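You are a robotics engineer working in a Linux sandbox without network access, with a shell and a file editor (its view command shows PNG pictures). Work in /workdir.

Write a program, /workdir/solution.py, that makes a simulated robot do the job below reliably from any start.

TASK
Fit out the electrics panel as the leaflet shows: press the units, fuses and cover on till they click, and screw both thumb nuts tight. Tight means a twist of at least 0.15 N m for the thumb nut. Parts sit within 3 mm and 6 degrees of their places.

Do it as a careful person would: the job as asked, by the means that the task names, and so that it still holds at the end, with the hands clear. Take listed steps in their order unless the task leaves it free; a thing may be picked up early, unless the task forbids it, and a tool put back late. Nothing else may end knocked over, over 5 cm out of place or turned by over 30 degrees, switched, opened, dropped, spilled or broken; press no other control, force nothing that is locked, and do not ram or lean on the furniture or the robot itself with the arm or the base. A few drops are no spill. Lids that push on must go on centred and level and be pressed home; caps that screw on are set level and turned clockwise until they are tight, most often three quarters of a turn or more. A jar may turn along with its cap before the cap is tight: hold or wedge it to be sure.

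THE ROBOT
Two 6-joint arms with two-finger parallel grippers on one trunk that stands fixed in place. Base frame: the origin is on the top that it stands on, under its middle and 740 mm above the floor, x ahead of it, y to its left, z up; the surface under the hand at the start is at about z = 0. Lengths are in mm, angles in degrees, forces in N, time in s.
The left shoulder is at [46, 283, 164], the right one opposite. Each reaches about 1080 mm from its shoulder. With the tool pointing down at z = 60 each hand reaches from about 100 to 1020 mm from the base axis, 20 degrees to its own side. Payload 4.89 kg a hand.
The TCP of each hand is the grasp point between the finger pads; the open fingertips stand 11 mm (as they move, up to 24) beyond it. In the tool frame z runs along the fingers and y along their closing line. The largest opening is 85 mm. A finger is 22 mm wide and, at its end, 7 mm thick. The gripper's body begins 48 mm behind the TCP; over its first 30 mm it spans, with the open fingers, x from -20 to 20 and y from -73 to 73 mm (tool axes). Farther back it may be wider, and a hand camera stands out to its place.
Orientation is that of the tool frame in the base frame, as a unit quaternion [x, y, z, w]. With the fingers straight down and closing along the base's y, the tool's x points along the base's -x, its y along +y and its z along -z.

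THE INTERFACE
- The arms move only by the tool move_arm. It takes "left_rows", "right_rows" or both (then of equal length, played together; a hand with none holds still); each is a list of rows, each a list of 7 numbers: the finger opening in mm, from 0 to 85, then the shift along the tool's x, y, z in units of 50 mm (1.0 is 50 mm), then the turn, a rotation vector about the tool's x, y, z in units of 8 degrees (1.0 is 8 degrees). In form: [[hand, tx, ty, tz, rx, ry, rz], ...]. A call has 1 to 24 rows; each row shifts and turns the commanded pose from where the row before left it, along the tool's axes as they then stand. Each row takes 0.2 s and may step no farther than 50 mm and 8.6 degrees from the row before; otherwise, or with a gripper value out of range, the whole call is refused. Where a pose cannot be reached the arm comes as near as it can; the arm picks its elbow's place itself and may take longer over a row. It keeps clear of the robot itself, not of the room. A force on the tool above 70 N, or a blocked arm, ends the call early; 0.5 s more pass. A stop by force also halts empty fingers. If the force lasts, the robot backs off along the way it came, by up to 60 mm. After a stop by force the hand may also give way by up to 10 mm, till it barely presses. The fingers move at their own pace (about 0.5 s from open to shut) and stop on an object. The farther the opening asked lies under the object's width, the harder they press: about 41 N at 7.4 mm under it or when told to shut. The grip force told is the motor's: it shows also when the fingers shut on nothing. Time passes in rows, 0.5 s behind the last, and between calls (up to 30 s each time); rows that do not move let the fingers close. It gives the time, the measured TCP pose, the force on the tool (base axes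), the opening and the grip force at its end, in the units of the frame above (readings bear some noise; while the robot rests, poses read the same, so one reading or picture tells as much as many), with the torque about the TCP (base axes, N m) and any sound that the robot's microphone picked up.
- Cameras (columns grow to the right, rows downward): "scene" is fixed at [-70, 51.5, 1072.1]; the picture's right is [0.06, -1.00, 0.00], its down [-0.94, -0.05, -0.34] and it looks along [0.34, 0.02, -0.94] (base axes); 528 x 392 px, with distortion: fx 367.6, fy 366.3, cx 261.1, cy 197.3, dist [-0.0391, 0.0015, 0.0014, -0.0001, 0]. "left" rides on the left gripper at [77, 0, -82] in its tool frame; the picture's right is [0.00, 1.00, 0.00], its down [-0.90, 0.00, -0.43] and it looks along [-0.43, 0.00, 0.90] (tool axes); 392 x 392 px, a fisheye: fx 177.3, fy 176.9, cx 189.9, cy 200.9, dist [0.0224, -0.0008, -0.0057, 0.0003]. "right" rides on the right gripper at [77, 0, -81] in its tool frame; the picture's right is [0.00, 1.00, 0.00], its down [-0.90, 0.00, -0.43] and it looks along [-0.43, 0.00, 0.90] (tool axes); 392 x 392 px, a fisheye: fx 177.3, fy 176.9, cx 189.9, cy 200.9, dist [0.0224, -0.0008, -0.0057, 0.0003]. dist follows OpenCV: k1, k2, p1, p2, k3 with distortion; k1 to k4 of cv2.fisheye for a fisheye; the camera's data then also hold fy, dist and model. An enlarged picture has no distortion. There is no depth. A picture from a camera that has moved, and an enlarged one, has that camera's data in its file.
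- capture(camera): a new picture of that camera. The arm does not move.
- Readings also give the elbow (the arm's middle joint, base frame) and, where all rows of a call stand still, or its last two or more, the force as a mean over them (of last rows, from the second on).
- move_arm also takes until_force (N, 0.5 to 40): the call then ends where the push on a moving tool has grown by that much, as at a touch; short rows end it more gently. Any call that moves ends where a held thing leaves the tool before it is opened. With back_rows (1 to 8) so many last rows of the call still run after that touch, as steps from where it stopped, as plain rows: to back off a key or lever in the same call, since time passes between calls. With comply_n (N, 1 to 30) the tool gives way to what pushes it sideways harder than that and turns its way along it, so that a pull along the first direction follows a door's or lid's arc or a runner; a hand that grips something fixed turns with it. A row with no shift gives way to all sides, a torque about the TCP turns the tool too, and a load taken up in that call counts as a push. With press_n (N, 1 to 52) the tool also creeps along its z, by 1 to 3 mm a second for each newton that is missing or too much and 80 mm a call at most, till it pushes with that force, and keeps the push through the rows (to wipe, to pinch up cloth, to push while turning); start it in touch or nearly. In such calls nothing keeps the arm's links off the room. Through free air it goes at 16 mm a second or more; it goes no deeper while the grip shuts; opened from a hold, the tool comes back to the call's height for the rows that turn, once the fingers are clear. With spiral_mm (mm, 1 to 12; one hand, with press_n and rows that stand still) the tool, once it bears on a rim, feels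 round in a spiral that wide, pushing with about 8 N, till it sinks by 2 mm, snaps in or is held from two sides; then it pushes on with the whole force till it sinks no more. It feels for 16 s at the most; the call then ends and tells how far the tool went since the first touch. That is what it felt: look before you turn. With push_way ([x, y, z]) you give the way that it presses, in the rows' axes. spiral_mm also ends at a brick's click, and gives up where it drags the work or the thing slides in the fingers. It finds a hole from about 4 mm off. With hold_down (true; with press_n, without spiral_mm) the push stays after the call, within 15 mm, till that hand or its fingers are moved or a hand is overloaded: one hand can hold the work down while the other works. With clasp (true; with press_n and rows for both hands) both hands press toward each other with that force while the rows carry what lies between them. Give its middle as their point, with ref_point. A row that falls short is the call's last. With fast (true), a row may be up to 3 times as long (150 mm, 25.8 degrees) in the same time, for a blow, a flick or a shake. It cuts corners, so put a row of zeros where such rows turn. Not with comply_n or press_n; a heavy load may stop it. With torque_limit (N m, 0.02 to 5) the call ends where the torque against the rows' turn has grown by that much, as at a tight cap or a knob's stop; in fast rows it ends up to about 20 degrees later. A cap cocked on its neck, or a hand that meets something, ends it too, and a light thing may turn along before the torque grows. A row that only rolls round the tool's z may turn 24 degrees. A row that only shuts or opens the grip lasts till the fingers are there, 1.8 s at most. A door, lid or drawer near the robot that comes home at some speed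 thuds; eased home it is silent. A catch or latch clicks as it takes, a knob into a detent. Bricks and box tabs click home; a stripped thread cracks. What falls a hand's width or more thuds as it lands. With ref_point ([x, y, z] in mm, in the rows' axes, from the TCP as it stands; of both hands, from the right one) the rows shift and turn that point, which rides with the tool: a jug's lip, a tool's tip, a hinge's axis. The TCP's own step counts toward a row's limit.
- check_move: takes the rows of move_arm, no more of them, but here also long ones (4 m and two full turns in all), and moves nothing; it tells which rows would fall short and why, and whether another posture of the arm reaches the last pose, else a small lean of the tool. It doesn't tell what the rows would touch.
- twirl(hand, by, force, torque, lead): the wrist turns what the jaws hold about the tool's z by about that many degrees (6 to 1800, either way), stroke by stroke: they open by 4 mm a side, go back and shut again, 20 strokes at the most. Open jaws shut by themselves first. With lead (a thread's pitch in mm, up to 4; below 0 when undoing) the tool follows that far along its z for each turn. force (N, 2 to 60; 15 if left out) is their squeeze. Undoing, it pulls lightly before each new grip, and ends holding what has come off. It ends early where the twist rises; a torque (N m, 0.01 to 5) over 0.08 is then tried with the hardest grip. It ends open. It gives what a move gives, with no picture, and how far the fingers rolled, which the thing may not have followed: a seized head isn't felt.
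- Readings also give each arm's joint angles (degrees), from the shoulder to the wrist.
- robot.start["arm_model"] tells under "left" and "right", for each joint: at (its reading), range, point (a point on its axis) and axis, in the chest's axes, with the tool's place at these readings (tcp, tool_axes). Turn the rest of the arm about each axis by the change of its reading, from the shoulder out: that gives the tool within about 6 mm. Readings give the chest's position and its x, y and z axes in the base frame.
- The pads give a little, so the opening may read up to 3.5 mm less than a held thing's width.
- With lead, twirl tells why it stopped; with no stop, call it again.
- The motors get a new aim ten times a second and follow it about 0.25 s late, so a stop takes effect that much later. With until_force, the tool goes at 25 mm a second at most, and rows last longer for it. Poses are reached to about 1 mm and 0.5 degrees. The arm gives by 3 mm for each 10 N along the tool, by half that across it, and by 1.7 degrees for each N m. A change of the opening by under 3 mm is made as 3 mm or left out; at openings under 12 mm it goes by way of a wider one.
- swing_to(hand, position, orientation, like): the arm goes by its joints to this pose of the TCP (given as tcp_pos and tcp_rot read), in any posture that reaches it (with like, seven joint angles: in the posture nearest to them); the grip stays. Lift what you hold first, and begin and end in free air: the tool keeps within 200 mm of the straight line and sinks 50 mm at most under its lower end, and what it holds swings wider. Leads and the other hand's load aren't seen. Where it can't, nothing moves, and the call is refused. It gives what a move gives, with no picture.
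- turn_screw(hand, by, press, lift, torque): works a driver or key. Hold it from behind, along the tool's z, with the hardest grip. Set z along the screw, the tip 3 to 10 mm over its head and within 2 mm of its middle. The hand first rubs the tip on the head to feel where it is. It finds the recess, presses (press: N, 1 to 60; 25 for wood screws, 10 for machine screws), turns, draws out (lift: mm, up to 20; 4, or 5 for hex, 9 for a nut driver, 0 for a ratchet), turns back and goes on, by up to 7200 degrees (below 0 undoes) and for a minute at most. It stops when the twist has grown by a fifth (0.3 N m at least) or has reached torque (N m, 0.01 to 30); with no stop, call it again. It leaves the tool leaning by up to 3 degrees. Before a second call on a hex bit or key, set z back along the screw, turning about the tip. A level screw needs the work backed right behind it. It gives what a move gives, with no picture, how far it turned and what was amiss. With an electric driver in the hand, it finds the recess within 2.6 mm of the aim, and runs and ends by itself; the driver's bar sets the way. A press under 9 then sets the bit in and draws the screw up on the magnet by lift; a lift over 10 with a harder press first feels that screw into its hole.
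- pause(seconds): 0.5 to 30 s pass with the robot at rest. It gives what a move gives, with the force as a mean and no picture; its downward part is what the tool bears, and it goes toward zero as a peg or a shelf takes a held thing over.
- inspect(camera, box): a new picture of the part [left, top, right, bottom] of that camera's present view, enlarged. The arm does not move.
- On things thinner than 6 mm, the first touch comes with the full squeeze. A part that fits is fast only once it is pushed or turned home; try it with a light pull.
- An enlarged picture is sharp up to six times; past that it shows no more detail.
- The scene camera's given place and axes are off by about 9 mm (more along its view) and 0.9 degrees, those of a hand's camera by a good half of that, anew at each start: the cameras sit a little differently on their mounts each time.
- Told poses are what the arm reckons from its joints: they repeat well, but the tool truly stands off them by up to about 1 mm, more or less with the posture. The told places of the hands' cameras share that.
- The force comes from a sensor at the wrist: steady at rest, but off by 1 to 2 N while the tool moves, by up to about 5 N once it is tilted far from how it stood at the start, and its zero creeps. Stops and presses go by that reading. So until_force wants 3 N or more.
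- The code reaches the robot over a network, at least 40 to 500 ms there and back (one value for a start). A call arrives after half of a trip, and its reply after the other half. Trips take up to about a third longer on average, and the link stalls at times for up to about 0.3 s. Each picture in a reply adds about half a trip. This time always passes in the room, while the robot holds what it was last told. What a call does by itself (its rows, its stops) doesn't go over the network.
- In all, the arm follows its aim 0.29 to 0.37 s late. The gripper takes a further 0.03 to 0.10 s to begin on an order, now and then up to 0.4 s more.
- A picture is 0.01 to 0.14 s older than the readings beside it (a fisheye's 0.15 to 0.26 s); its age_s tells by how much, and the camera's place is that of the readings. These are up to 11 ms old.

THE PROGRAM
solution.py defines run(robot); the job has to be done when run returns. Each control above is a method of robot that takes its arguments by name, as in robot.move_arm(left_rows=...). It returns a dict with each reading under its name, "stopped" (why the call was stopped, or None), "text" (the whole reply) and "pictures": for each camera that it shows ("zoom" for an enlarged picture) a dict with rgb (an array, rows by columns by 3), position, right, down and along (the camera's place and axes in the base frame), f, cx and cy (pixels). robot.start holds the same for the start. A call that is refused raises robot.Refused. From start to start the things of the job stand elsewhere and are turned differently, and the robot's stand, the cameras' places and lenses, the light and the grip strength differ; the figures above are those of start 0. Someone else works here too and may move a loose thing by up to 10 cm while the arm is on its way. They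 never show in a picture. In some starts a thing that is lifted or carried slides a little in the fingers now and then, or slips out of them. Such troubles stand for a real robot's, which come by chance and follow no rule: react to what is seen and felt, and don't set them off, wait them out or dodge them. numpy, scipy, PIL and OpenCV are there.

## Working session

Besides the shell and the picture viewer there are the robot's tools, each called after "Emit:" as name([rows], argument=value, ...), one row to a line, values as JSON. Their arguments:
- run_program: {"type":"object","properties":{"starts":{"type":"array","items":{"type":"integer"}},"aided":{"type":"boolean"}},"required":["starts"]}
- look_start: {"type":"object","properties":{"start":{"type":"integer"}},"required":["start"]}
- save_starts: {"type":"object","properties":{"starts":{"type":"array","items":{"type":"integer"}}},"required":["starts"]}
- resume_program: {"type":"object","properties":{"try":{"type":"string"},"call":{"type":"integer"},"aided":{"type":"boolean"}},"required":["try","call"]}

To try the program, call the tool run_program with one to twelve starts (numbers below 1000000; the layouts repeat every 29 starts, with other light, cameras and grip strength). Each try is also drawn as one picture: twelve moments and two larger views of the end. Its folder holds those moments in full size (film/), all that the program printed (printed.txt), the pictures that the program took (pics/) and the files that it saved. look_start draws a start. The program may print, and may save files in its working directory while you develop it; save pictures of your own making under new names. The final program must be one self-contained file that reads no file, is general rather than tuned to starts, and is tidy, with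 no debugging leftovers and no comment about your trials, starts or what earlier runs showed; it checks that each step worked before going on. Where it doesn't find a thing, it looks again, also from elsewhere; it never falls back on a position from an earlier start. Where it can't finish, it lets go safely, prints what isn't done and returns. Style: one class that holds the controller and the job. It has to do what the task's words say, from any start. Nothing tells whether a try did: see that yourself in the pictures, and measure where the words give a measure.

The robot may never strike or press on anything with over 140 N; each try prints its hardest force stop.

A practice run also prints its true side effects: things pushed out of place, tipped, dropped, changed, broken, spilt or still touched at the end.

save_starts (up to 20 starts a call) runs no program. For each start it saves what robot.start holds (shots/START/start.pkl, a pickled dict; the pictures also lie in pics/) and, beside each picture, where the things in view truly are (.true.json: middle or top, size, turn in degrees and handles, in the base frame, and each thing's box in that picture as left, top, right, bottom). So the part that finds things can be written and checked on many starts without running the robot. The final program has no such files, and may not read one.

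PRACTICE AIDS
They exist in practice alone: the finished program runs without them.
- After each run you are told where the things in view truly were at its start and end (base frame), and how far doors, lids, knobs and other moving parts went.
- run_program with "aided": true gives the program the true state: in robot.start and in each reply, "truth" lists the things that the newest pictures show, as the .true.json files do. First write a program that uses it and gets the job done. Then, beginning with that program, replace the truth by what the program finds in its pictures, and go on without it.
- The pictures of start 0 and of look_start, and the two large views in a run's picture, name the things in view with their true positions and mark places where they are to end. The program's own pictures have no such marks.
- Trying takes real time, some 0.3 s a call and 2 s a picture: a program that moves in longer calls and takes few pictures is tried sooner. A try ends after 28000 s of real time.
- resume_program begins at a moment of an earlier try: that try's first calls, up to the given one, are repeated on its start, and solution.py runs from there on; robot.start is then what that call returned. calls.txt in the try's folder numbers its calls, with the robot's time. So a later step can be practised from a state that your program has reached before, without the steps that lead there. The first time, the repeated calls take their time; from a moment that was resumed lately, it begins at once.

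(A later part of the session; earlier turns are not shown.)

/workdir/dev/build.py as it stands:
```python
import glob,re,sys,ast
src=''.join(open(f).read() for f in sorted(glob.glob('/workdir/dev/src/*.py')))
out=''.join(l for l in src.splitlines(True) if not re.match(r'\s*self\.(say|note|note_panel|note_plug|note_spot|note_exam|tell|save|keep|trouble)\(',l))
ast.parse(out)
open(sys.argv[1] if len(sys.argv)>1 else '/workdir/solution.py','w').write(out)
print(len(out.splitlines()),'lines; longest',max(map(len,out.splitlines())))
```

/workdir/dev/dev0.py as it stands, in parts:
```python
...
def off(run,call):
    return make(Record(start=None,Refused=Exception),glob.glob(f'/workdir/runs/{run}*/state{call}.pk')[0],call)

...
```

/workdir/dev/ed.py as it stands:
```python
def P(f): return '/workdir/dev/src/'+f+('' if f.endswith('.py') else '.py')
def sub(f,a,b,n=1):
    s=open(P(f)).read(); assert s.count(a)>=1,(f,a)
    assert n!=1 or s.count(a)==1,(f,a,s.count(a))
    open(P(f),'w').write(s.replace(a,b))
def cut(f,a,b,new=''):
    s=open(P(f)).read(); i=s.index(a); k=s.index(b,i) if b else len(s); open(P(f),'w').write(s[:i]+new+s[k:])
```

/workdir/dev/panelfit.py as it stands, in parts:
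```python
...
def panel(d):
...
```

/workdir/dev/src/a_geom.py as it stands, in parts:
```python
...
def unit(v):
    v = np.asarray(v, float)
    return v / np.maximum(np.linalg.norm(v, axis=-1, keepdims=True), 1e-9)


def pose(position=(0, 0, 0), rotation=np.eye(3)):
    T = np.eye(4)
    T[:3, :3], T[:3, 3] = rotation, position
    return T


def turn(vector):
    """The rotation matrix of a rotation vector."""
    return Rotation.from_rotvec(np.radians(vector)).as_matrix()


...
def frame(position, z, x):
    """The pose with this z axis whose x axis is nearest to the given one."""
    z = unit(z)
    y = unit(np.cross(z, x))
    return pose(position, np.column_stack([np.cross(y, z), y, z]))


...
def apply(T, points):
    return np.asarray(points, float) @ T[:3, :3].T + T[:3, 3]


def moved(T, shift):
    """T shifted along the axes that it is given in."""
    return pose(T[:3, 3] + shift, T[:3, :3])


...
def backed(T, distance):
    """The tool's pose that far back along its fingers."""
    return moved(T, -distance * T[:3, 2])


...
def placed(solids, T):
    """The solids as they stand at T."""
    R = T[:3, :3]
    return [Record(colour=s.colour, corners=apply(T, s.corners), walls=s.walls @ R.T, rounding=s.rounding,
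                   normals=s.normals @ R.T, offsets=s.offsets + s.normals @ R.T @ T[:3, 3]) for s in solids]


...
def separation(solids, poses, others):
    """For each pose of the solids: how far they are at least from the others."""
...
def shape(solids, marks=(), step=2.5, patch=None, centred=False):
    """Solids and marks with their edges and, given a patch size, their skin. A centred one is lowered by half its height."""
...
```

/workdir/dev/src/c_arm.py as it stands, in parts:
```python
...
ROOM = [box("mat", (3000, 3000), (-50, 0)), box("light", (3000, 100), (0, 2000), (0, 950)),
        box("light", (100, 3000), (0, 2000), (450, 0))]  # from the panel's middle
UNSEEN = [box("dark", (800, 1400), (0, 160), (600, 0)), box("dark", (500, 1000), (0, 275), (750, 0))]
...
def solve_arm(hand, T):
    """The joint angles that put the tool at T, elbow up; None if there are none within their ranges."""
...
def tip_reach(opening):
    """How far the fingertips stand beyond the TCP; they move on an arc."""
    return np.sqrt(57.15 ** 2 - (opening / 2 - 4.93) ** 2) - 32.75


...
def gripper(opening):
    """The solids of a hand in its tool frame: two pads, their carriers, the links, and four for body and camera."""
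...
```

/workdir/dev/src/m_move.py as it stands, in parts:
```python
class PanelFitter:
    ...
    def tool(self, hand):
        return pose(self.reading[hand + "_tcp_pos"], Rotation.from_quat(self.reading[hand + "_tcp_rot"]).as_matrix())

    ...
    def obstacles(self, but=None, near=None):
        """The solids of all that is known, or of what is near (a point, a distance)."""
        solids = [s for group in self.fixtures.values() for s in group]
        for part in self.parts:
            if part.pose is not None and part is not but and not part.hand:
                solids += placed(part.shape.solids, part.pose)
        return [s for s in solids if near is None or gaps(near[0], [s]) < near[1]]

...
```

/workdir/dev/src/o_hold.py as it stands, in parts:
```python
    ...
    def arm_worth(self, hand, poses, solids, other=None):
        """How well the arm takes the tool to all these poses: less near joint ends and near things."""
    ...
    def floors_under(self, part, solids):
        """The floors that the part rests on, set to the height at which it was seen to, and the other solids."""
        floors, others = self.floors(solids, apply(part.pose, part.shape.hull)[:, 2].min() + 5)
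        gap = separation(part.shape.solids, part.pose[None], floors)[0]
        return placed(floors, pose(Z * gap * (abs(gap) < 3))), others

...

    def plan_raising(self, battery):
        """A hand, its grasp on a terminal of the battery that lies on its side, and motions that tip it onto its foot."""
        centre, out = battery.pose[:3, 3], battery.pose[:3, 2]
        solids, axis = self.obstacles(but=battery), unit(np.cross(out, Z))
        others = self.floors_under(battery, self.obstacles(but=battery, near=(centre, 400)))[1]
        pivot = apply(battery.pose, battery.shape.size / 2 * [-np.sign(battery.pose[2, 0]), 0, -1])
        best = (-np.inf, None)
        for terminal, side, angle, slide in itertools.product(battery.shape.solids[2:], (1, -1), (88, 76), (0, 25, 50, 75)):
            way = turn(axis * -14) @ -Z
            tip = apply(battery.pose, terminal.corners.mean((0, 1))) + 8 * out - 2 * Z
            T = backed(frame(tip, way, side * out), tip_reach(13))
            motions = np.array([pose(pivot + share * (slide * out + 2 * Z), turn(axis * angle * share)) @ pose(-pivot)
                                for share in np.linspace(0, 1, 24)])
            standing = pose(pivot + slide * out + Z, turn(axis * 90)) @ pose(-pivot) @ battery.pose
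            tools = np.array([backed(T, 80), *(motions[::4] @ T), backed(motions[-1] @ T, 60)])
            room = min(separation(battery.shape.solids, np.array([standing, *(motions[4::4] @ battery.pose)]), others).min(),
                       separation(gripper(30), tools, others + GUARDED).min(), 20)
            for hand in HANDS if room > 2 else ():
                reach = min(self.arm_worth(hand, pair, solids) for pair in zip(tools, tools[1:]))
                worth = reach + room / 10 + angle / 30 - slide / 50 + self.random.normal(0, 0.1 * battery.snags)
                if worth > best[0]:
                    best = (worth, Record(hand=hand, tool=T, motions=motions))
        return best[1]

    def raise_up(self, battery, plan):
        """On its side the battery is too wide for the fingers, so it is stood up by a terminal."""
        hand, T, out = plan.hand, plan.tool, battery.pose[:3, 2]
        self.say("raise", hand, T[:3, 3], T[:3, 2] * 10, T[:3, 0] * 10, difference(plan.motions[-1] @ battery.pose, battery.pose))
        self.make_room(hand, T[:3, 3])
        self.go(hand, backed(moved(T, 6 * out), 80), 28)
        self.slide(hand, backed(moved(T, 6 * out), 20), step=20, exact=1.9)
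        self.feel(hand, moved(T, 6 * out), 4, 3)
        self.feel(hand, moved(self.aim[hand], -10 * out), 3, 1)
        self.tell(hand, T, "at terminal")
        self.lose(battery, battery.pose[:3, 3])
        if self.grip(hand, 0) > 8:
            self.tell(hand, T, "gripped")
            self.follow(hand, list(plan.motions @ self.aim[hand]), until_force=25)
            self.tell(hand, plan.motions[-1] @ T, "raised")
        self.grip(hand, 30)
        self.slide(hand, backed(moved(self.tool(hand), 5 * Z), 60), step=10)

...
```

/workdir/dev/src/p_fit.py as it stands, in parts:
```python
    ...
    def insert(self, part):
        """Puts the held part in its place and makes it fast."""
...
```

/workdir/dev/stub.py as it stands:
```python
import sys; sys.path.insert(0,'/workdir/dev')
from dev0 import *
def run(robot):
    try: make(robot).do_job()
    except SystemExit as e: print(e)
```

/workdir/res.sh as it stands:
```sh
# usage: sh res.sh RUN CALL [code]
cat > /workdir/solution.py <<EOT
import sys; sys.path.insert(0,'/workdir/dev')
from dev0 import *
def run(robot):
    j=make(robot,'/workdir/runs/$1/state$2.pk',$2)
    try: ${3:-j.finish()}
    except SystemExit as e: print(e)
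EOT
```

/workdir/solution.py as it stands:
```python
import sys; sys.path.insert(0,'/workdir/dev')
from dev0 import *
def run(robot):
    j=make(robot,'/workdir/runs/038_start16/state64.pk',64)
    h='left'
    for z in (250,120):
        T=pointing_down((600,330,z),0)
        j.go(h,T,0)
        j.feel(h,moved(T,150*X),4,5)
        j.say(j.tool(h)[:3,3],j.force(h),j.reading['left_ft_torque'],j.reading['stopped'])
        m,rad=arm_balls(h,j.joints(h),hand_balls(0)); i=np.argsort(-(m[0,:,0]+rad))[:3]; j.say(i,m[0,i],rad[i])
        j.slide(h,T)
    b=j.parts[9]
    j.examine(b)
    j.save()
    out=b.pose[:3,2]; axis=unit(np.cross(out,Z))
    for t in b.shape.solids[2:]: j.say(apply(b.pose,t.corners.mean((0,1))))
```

```bash
cd /workdir/dev; python - <<'EOF'
from ed import *
sub('c_arm','(450, 0))]  # from','(435, 0))]  # from')
cut('o_hold','    def plan_raising','    def raise_up','''    def plan_raising(self, battery):
        """A hand, its grasp on a terminal of the battery that lies on its side, and motions that tip it onto its foot."""
        centre, out = battery.pose[:3, 3], battery.pose[:3, 2]
        solids, axis = self.obstacles(but=battery), unit(np.cross(out, Z))
        others = self.floors_under(battery, self.obstacles(but=battery, near=(centre, 400)))[1]
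        pivot = apply(battery.pose, battery.shape.size / 2 * [-np.sign(battery.pose[2, 0]), 0, -1])
        best, shares = (-np.inf, None), np.linspace(0, 1, 25)
        for terminal, side, lag, slide in itertools.product(battery.shape.solids[2:], (1, -1), (0, 15, 30), (-25, 0, 25, 50)):
            point = apply(battery.pose, terminal.corners.mean((0, 1)))
            T = backed(frame(point + 8 * out - 3 * Z, turn(axis * -14 * (point[2] < centre[2])) @ -Z, side * out), tip_reach(13))
            tilts = np.array([pose(pivot + share * (slide * out + Z), turn(axis * 80 * share)) @ pose(-pivot) for share in shares])
            motions = tilts @ np.array([pose(point, turn(axis * -lag * share)) @ pose(-point) for share in shares])
            standing = pose(pivot + slide * out + Z, turn(axis * 90)) @ pose(-pivot) @ battery.pose
            tools = np.array([backed(T, 80), *(motions[::4] @ T), moved(motions[-1] @ T, 40 * Z)])
            room = min(separation(battery.shape.solids, np.array([standing, *(tilts[4::4] @ battery.pose)]), others).min(),
                       separation(gripper(30), tools, others + GUARDED).min(), 20)
            for hand in HANDS if room > 2 else ():
                reach = min(self.arm_worth(hand, pair, solids) for pair in zip(tools, tools[1:]))
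                worth = reach + room / 10 - lag / 30 - abs(slide) / 50 + self.random.normal(0, 0.1 * battery.snags)
                if worth > best[0]:
                    best = (worth, Record(hand=hand, tool=T, motions=motions))
        return best[1]

''')
sub('o_hold','self.slide(hand, backed(moved(self.tool(hand), 5 * Z), 60), step=10)','self.slide(hand, moved(self.tool(hand), 40 * Z), step=10)')
EOF
python - <<'EOF'
import sys; sys.path.insert(0,'/workdir/dev')
from dev0 import *
j=off('040_start16',79); b=j.parts[9]; j.fixtures['room']=placed(ROOM,j.panel['left'])+STAND
p=j.plan_raising(b); print(p and (p.hand,p.tool,p.motions[-1]@p.tool))
EOF
sh /workdir/res.sh 040_start16 79 "j.fixtures['room']=placed(ROOM,j.panel['left'])+STAND; b=j.parts[9]; j.raise_up(b,j.plan_raising(b)); j.save(); j.fit(b)"
```

```text
None
```

```bash
cd /workdir/dev; python - <<'EOF'
import sys; sys.path.insert(0,'/workdir/dev')
from dev0 import *
self=j=off('040_start16',79); battery=b=j.parts[9]; j.fixtures['room']=placed(ROOM,j.panel['left'])+STAND
centre, out = battery.pose[:3, 3], battery.pose[:3, 2]
solids, axis = self.obstacles(but=battery), unit(np.cross(out, Z))
others = self.floors_under(battery, self.obstacles(but=battery, near=(centre, 400)))[1]
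pivot = apply(battery.pose, battery.shape.size / 2 * [-np.sign(battery.pose[2, 0]), 0, -1])
shares=np.linspace(0,1,25)
for terminal, side, lag, slide in itertools.product(battery.shape.solids[2:], (1, -1), (15,30), (0,25)):
    point = apply(battery.pose, terminal.corners.mean((0, 1)))
    T = backed(frame(point + 8 * out - 3 * Z, turn(axis * -14 * (point[2] < centre[2])) @ -Z, side * out), tip_reach(13))
    tilts = np.array([pose(pivot + share * (slide * out + Z), turn(axis * 80 * share)) @ pose(-pivot) for share in shares])
    motions = tilts @ np.array([pose(point, turn(axis * -lag * share)) @ pose(-point) for share in shares])
    standing = pose(pivot + slide * out + Z, turn(axis * 90)) @ pose(-pivot) @ battery.pose
    tools = np.array([backed(T, 80), *(motions[::4] @ T), moved(motions[-1] @ T, 40 * Z)])
    print(point[1].round(),side,lag,slide,separation(battery.shape.solids, np.array([standing, *(tilts[4::4] @ battery.pose)]), others).min().round(),separation(gripper(30), tools, others + GUARDED).round(),np.array([ (lambda q: -99 if q is None else j.room('left',[q],NO_BALLS,solids)[0])(solve_arm('left',T)) for T in tools]).round())
EOF
```

```text
284.0 1 15 0 -13.0 [-31. -11.  17.  25.  30.  40.  57.  57.  74.] [-99 -99 -99 -99 -99 -99 -99 -99 -99]
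284.0 1 15 25 -0.0 [-31. -11.  13.  26.  31.  38.  47.  57.  61.] [-99 -99 -99 -99 -99 -99 -99 -99 -99]
284.0 1 30 0 -13.0 [-31. -11.  11.  26.  31.  37.  56.  57.  69.] [-99. -99. -99. -99. -99. -99. -99.  24.  24.]
284.0 1 30 25 -0.0 [-31. -11.   7.  28.  24.  34.  41.  58.  58.] [-99 -99 -99 -99 -99 -99 -99 -99 -99]
284.0 -1 15 0 -13.0 [ 9. 28. 29. 25. 30. 40. 57. 57. 74.] [-13.   6.  23.  23.  23.  23.  24.   0.  24.]
284.0 -1 15 25 -0.0 [ 9. 28. 30. 26. 31. 38. 47. 57. 61.] [-13.   6.  23.  23.  23.  23.  23.   0.  24.]
284.0 -1 30 0 -13.0 [ 9. 28. 30. 26. 31. 37. 56. 57. 69.] [-13.   6.  23.  23.  23.  23.  23.  24.  24.]
284.0 -1 30 25 -0.0 [ 9. 28. 30. 28. 24. 34. 41. 58. 58.] [-13.   6.  23.  23.  23.  23.  23.  23.  24.]
378.0 1 15 0 -13.0 [-20.  -1.  27.  53.  38.  19.  20.  17.  39.] [-99 -99 -99 -99 -99 -99 -99 -99 -99]
378.0 1 15 25 -0.0 [-20.  -1.  23.  50.  47.  34.  21.  20.  48.] [-99 -99 -99 -99 -99 -99 -99 -99 -99]
378.0 1 30 0 -13.0 [-20.  -1.  21.  48.  44.  25.  23.  21.  41.] [-99 -99 -99 -99 -99 -99 -99 -99 -99]
378.0 1 30 25 -0.0 [-20.  -1.  17.  40.  52.  39.  27.  24.  44.] [-99 -99 -99 -99 -99 -99 -99 -99 -99]
378.0 -1 15 0 -13.0 [19. 39. 50. 51. 38. 19. 20. 17. 36.] [ -3.  16.  25.  25.  25.  25.  25. -99. -99.]
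378.0 -1 15 25 -0.0 [19. 39. 50. 51. 45. 34. 21. 20. 36.] [-3. 16. 25. 25. 25. 25. 25.  0. 22.]
378.0 -1 30 0 -13.0 [19. 39. 53. 59. 44. 25. 23. 21. 41.] [-3. 16. 25. 25. 25. 25. 25. 25. 25.]
378.0 -1 30 25 -0.0 [19. 39. 54. 60. 52. 39. 27. 24. 44.] [-3. 16. 25. 25. 25. 25. 25. 25. 25.]
```

```bash
cd /workdir/dev; python - <<'EOF'
from ed import *
sub('o_hold','turn(axis * -14 * (point[2] < centre[2])) @ -Z','turn(axis * -8) @ -Z')
sub('o_hold','tools = np.array([backed(T, 80), *(motions[::4] @ T)','tools = np.array([moved(T, 80 * Z), *(motions[::4] @ T)')
sub('o_hold','''        self.go(hand, backed(moved(T, 6 * out), 80), 28)
        self.slide(hand, backed(moved(T, 6 * out), 20), step=20, exact=1.9)
''','''        self.go(hand, moved(T, 6 * out + 80 * Z), 28)
        self.slide(hand, moved(T, 6 * out + 50 * Z), step=20, exact=1.9)
''')
EOF
python - <<'EOF'
import sys; sys.path.insert(0,'/workdir/dev')
from dev0 import *
j=off('040_start16',79); b=j.parts[9]; j.fixtures['room']=placed(ROOM,j.panel['left'])+STAND
p=j.plan_raising(b); print(p and (p.hand,p.tool,p.motions[-1]@p.tool))
EOF
sh /workdir/res.sh 040_start16 79 "j.fixtures['room']=placed(ROOM,j.panel['left'])+STAND; b=j.parts[9]; j.raise_up(b,j.plan_raising(b)); j.save(); j.fit(b)"
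```

```text
('left', array([[ -1. ,  -0.1,  -0.1, 578.7],
       [ -0.1,   1. ,  -0. , 285.5],
       [  0.1,   0. ,  -1. ,  28. ],
       [  0. ,   0. ,   0. ,   1. ]]), array([[ -0.7,  -0.1,   0.7, 528.6],
       [ -0.1,   1. ,   0.1, 280.1],
       [ -0.7,  -0. ,  -0.7, 110.5],
       [  0. ,   0. ,   0. ,   1. ]]))
```

Emit:
resume_program(try="040_start16", call=15, aided=true)

```text
start 16: the program ran to its end; ended at 183 s after 86 calls; force stops 0; side effects: none; picture: runs/041_start16/film.png
truly, at the start (base frame, mm): bike battery middle [520.0, 326.0, 23.0], turned 96.0 degrees; battery clamp bar middle [298.0, 267.0, 26.0], turned -90.0 degrees; thumb nut middle [101.0, 87.0, 7.0], turned 46.0 degrees; thumb nut middle [118.0, 139.0, 7.0], turned 85.0 degrees; red blade fuse middle [195.0, -65.0, 15.0], turned -9.0 degrees; blue blade fuse middle [222.0, 369.0, 15.0], turned -118.0 degrees; yellow blade fuse middle [212.0, 271.0, 15.0], turned -5.0 degrees; green blade fuse middle [152.0, 33.0, 15.0], turned 33.0 degrees; fuse cover middle [79.0, -155.0, 13.0], turned 169.0 degrees; ignition unit middle [435.0, -217.0, 24.0], turned 127.0 degrees; finned regulator middle [465.0, -284.0, 18.0], turned -83.0 degrees; starter relay middle [339.0, -208.0, 26.0], turned 173.0 degrees; flasher can middle [307.0, -352.0, 27.0], turned 64.0 degrees; electrics leaflet middle [578.0, -22.0, 133.0], turned -91.0 degrees
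truly, at the end (base frame, mm): bike battery middle [364.0, 60.0, 78.0], turned -90.0 degrees; battery clamp bar middle [298.0, 267.0, 26.0], turned -90.0 degrees; thumb nut middle [101.0, 87.0, 7.0], turned 46.0 degrees; thumb nut middle [118.0, 139.0, 7.0], turned 85.0 degrees; red blade fuse middle [195.0, -65.0, 15.0], turned -9.0 degrees; blue blade fuse middle [222.0, 369.0, 15.0], turned -118.0 degrees; yellow blade fuse middle [212.0, 271.0, 15.0], turned -5.0 degrees; green blade fuse middle [152.0, 33.0, 15.0], turned 33.0 degrees; fuse cover middle [79.0, -155.0, 13.0], turned 169.0 degrees; ignition unit middle [435.0, -217.0, 24.0], turned 127.0 degrees; finned regulator middle [465.0, -284.0, 18.0], turned -83.0 degrees; starter relay middle [339.0, -208.0, 26.0], turned 171.0 degrees; flasher can middle [307.0, -352.0, 27.0], turned 64.0 degrees; electrics panel middle [313.0, 5.0, 76.0], turned -90.0 degrees; electrics board middle [293.0, 5.0, 11.0], turned -90.0 degrees; electrics leaflet middle [578.0, -22.0, 133.0], turned -91.0 degrees
battery: it is no longer where it was
battery: it was not made out from close by
```

```bash
cd /workdir; head -3 runs/040_start16/calls.txt;  tail -2 runs/040_start16/calls.txt; cat runs/041_start16/log.txt | cut -c1-220 | head -30
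```

```text
1 3.1 s move_arm
2 5.2 s move_arm
3 5.3 s inspect
78 112.2 s move_arm
79 112.4 s inspect
[79 18s] raise left [578.7 285.5  28. ] [-1.4 -0.2 -9.9] [-9.8 -1.1  1.4] [-26.8  -2.9  43.3   5.4 -49.7  -0. ]
[87 40s] at terminal off [-1.5  0.2 -0.5  0.1  0.  -0.4] F [ 0.7 -0.1 -0.4] M [0.02, 0.1, 0.01] op 28.0 ['the force on the tool changed by as much as was asked']
[88 41s] gripped off [-1.4 -0.  -0.3  0.1  0.  -0.4] F [ 0.7 -0.5  0.1] M [0.1, 0.07, -0.09] op 14.0 []
[90 48s] raised off [-0.8  0.4 -0.9  0.1  0.5  0.1] F [-0.8 -1.  -1.7] M [0.07, 0.04, 0.03] op 14.0 []
[92 51s] saved 
[92 51s] ----- battery
[99 64s] saved 
[105 75s] exam battery left q0.97 [491. 324.  45.] err [ 0.8  0.6 -0.8] tilt 0.3/0 v1
[108 80s] plan left True -0.23 46 [ 0.   0.  47.6] [ -0.1   0.  -10. ] 282
[110 81s] pre battery left b0.05 [-0.  -0.5 -0. ] [-0.  -0.  -0.2] err [-78.7  33.5  -0.8] tilt 0.3/0 v2
[111 82s] TROUBLE RuntimeError('it is no longer where it was') | advance pick take 
[111 82s] saved 
[119 96s] exam battery NONE
[119 96s] TROUBLE RuntimeError('it was not made out from close by') | advance examine 
[119 96s] saved 
[126 114s] spot battery 0.77 [569.1 288.4  47.5] err 2
[126 114s] saved 
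[133 127s] exam battery left q1.04 [569. 290.  45.] err [ 0.3  0.2 -0.6] tilt 0.1/0 v3
[138 142s] plan left True -0.34 46 [ 0.   0.  47.6] [  0.  -0. -10.] 366
[140 143s] pre battery left b0.65 [ 0.7 -0.6 -0.1] [-0.   0.   0.1] err [-0.5  0.8 -0.6] tilt 0.1/0 v4
[143 148s] close_on off [-0.5  0.2 -1.2  0.3 -0.   0.3] F [0.3 0.1 0.1] M [-0.01, 0.05, 0.0] op 59.9 []
[148 154s] held battery left b0.68 [-1.1  0.  -0.8] [-0.   0.   0.1] err [-0.2  1.2  0.3] tilt 0.0/0 v5
[148 154s] saved 
[153 166s] held battery left b0.66 [-0.3  0.1  0.3] [ 0.1  0.4 -0.2] err [1.7 0.2 0.2] tilt 0.2/0 v6
[154 166s] panel b0.80 [ 1.2 -0.7  0.1] [ 0.   0.  -0.1] v7
[155 168s] miss [ 0.2 -1.2  1.1]
[156 169s] miss [-0.7  0.1  0.5]
[157 170s] miss [0.5 0.1 0.4]
[158 171s] miss [ 0.6 -0.  -0.5]
[159 172s] miss [-0.6  0.1 -0.5]
```

```bash
cd /workdir; python dev/build.py
```

```text
2097 lines; longest 174
```

Emit:
run_program(starts=[1,5])

```text
start 1: the program ran to its end; ended at 2255 s after 1160 calls; force stops 0; side effects: none; picture: runs/042_start1/film.png
truly, at the start (base frame, mm): bike battery middle [476.0, 347.0, 58.0], turned -16.0 degrees; battery clamp bar middle [348.0, 317.0, 26.0], turned -90.0 degrees; thumb nut middle [174.0, 57.0, 7.0], turned 81.0 degrees; thumb nut middle [234.0, 170.0, 19.0], turned -23.0 degrees; red blade fuse middle [276.0, 411.0, 15.0], turned 130.0 degrees; blue blade fuse middle [174.0, 229.0, 3.0], turned -9.0 degrees; yellow blade fuse middle [226.0, 130.0, 15.0], turned -115.0 degrees; green blade fuse middle [136.0, 317.0, 3.0], turned 159.0 degrees; fuse cover middle [203.0, -144.0, 25.0], turned -9.0 degrees; ignition unit middle [398.0, -176.0, 38.0], turned -81.0 degrees; finned regulator middle [494.0, -256.0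, 25.0], turned 171.0 degrees; starter relay middle [332.0, -212.0, 26.0], turned 151.0 degrees; flasher can middle [328.0, -307.0, 27.0], turned 39.0 degrees; electrics leaflet middle [627.0, 58.0, 133.0], turned -91.0 degrees; electrics panel middle [363.0, 55.0, 76.0], turned -90.0 degrees; electrics board middle [343.0, 55.0, 11.0], turned -90.0 degrees
truly, at the end (base frame, mm): bike battery middle [414.0, 109.0, 77.0], turned -90.0 degrees; battery clamp bar middle [413.0, 109.0, 121.0], turned 90.0 degrees; thumb nut middle [413.0, 39.0, 132.0], turned -177.0 degrees; thumb nut middle [413.0, 181.0, 132.0], turned -75.0 degrees; red blade fuse middle [315.0, 163.0, 49.0], turned 90.0 degrees; blue blade fuse middle [315.0, 139.0, 49.0], turned 90.0 degrees; yellow blade fuse middle [315.0, 115.0, 49.0], turned 90.0 degrees; green blade fuse middle [315.0, 91.0, 49.0], turned -90.0 degrees; fuse cover middle [315.0, 127.0, 51.0], turned 90.0 degrees; ignition unit middle [421.0, -30.0, 61.0], turned 90.0 degrees; finned regulator middle [367.0, -30.0, 57.0], turned 90.0 degrees; starter relay middle [311.0, 15.0, 54.0], turned -90.0 degrees; flasher can middle [311.0, -50.0, 57.0], turned -90.0 degrees; blue work shirt middle [381.0, 588.0, 48.0], its own corners (two of the hem, then the upper outer ends) [[368.0, 682.0, 8.0], [401.0, 579.0, 6.0], [247.0, 661.0, 16.0], [438.0, 661.0, 5.0]], the middle of its top edge [354.0, 475.0, 8.0], 12% lying open; orange washing basket middle [359.0, 579.0, 43.0], turned -87.0 degrees
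flasher: it was not made out from close by
relay: it was not made out from close by
red fuse: it is no longer where it was
red fuse: it was not made out from close by
The panel is fitted out.

start 5: the program ran to its end; ended at 1729 s after 850 calls; force stops 0; side effects: none; picture: runs/042_start5/film.png
truly, at the start (base frame, mm): bike battery middle [473.0, 344.0, 58.0], turned -164.0 degrees; battery clamp bar middle [348.0, 317.0, 26.0], turned -90.0 degrees; thumb nut middle [163.0, 68.0, 7.0], turned 171.0 degrees; thumb nut middle [260.0, 361.0, 19.0], turned -5.0 degrees; red blade fuse middle [214.0, 130.0, 15.0], turned 170.0 degrees; blue blade fuse middle [124.0, 273.0, 3.0], turned -107.0 degrees; yellow blade fuse middle [220.0, 89.0, 15.0], turned 53.0 degrees; green blade fuse middle [163.0, 0.0, 3.0], turned 115.0 degrees; fuse cover middle [142.0, -113.0, 19.0], turned 177.0 degrees; ignition unit middle [508.0, -148.0, 21.0], turned -90.0 degrees; finned regulator middle [521.0, -255.0, 18.0], turned -67.0 degrees; starter relay middle [393.0, -166.0, 26.0], turned 50.0 degrees; flasher can middle [457.0, -444.0, 15.0], turned -90.0 degrees; electrics leaflet middle [619.0, 44.0, 133.0], turned -88.0 degrees; blue work shirt middle [385.0, 565.0, 48.0], its own corners (two of the hem, then the upper outer ends) [[376.0, 659.0, 8.0], [404.0, 554.0, 6.0], [253.0, 643.0, 16.0], [444.0, 635.0, 5.0]], the middle of its top edge [353.0, 453.0, 8.0], 12% lying open; orange washing basket middle [362.0, 556.0, 43.0], turned -90.0 degrees
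truly, at the end (base frame, mm): bike battery middle [412.0, 109.0, 77.0], turned -90.0 degrees; battery clamp bar middle [413.0, 109.0, 121.0], turned -90.0 degrees; thumb nut middle [413.0, 39.0, 132.0], turned -119.0 degrees; thumb nut middle [413.0, 181.0, 132.0], turned -150.0 degrees; red blade fuse middle [315.0, 163.0, 49.0], turned -90.0 degrees; blue blade fuse middle [315.0, 139.0, 49.0], turned 90.0 degrees; yellow blade fuse middle [315.0, 115.0, 49.0], turned -90.0 degrees; green blade fuse middle [315.0, 91.0, 49.0], turned 90.0 degrees; fuse cover middle [315.0, 127.0, 51.0], turned 89.0 degrees; ignition unit middle [421.0, -30.0, 61.0], turned -90.0 degrees; finned regulator middle [367.0, -30.0, 57.0], turned -90.0 degrees; starter relay middle [311.0, 15.0, 54.0], turned 0.0 degrees; flasher can middle [311.0, -50.0, 57.0], turned -90.0 degrees; blue work shirt middle [385.0, 565.0, 48.0], its own corners (two of the hem, then the upper outer ends) [[376.0, 659.0, 8.0], [404.0, 554.0, 6.0], [253.0, 643.0, 16.0], [444.0, 635.0, 5.0]], the middle of its top edge [353.0, 453.0, 8.0], 12% lying open; orange washing basket middle [362.0, 556.0, 43.0], turned -90.0 degrees
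flasher: it is no longer where it was
flasher: it was not made out from close by
The panel is fitted out.
```

```bash
cd /workdir; cp solution.py dev/safe1.py; cat dev/lg.sh dev/tr.sh; grep -n "class Spy" -A28 dev/devutil.py | cut -c1-260
```

```text
cat /workdir/runs/$1*/log.txt | grep -v "${2:-miss\|saved}" | grep -v '^ *[~^]*$\|^  File\|^    \|Traceback' | sed 's/the force on the tool changed by as much as was asked/TOUCH/; s/the \(left\|right\) tool went since the first touch/went/; s/it sank and bears again, or is held from two sides/SANK/; s/  */ /g; s/\[ /[/g' | cut -c1-${3:-190}
# usage: sh tr.sh RUN [from-pattern] [lines before]
sh /workdir/dev/lg.sh $1 "miss\|saved\|pulled\|panel\|STOP.*sank" 400 | sed -n "/${2:-.}/,\$p" | grep -B${3:-2} "TROUBLE\|STOP\|GUARD" | sed "s/; the commanded pose is now the measured one//; s/RuntimeError//; s/ M \[[^]]*\]//; s/stopped in row . //" | grep -v '^--' | cut -c1-170
19:class Spy:
20-    """wraps the robot and keeps the newest truth"""
21-    def __init__(s,robot): s.r=robot; s.start=robot.start; s.Refused=robot.Refused; s.truth=None; s.calls=0; s.ever={}
22-    def __getattr__(s,k):
23-        f=getattr(s.r,k)
24-        def g(**a):
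25-            r=f(**a); s.calls+=1
26-            if r.get('truth'):
27-                s.truth=r['truth']; L=s.truth['things'] if isinstance(s.truth,dict) else s.truth
28-                for t in L:
29-                    if any(k in t['name'] for k in ('basket','board','leaflet')) and 'centre' in t:
30-                        o=s.ever.get((t['name'],))
31-                        if o and max(abs(a-b) for a,b in zip(o['centre'],t['centre']))>0.9: print(f"[{s.calls}] STOP moved",t['name'],o['centre'],t['centre'],file=open('log.txt','a'))
32-                    if 'centre' in t: s.ever[(t['name'],)+(tuple(round(c/40) for c in t['centre']) if 'nut' in t['name'] else ())]=t
33-            return r
34-        return g
35-def offline(g,n):
36-    import numpy as np
37-    D=pickle.load(open(f'/workdir/data/{n}.pkl','rb')); j=g['PanelFitter'].__new__(g['PanelFitter'])
38-    j.random=np.random.default_rng(0); j.told_mount=D['told']; j.mount=dict(D['told']); j.panel={}; j.parts=g['new_parts'](); j.fixtures={'room':g['ROOM']+g['STAND']}
39-    j.cast={h:g['colour_cast']([v for v in D['survey'] if v.hand==h]) for h in g['HANDS']}
40-    D['all']=D['survey']+[v for h in D['cal'] for p in D['cal'][h] for v in p]+[v for t,V in D['close'] for v in V]
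41-    f=f'/workdir/data/cal{n}.pk'
42-    if os.path.exists(f) and g.get('CAL',True):
43-        j.mount,j.panel=pickle.load(open(f,'rb'))
44-        for v in D['all']: v.camera=v.tool@j.mount[v.hand]
45-    return D,j
46-def offline2(g,n):
47-    import numpy as np
```

```bash
cd /workdir; cp dev/stub.py solution.py
```

```text
(no output)
```

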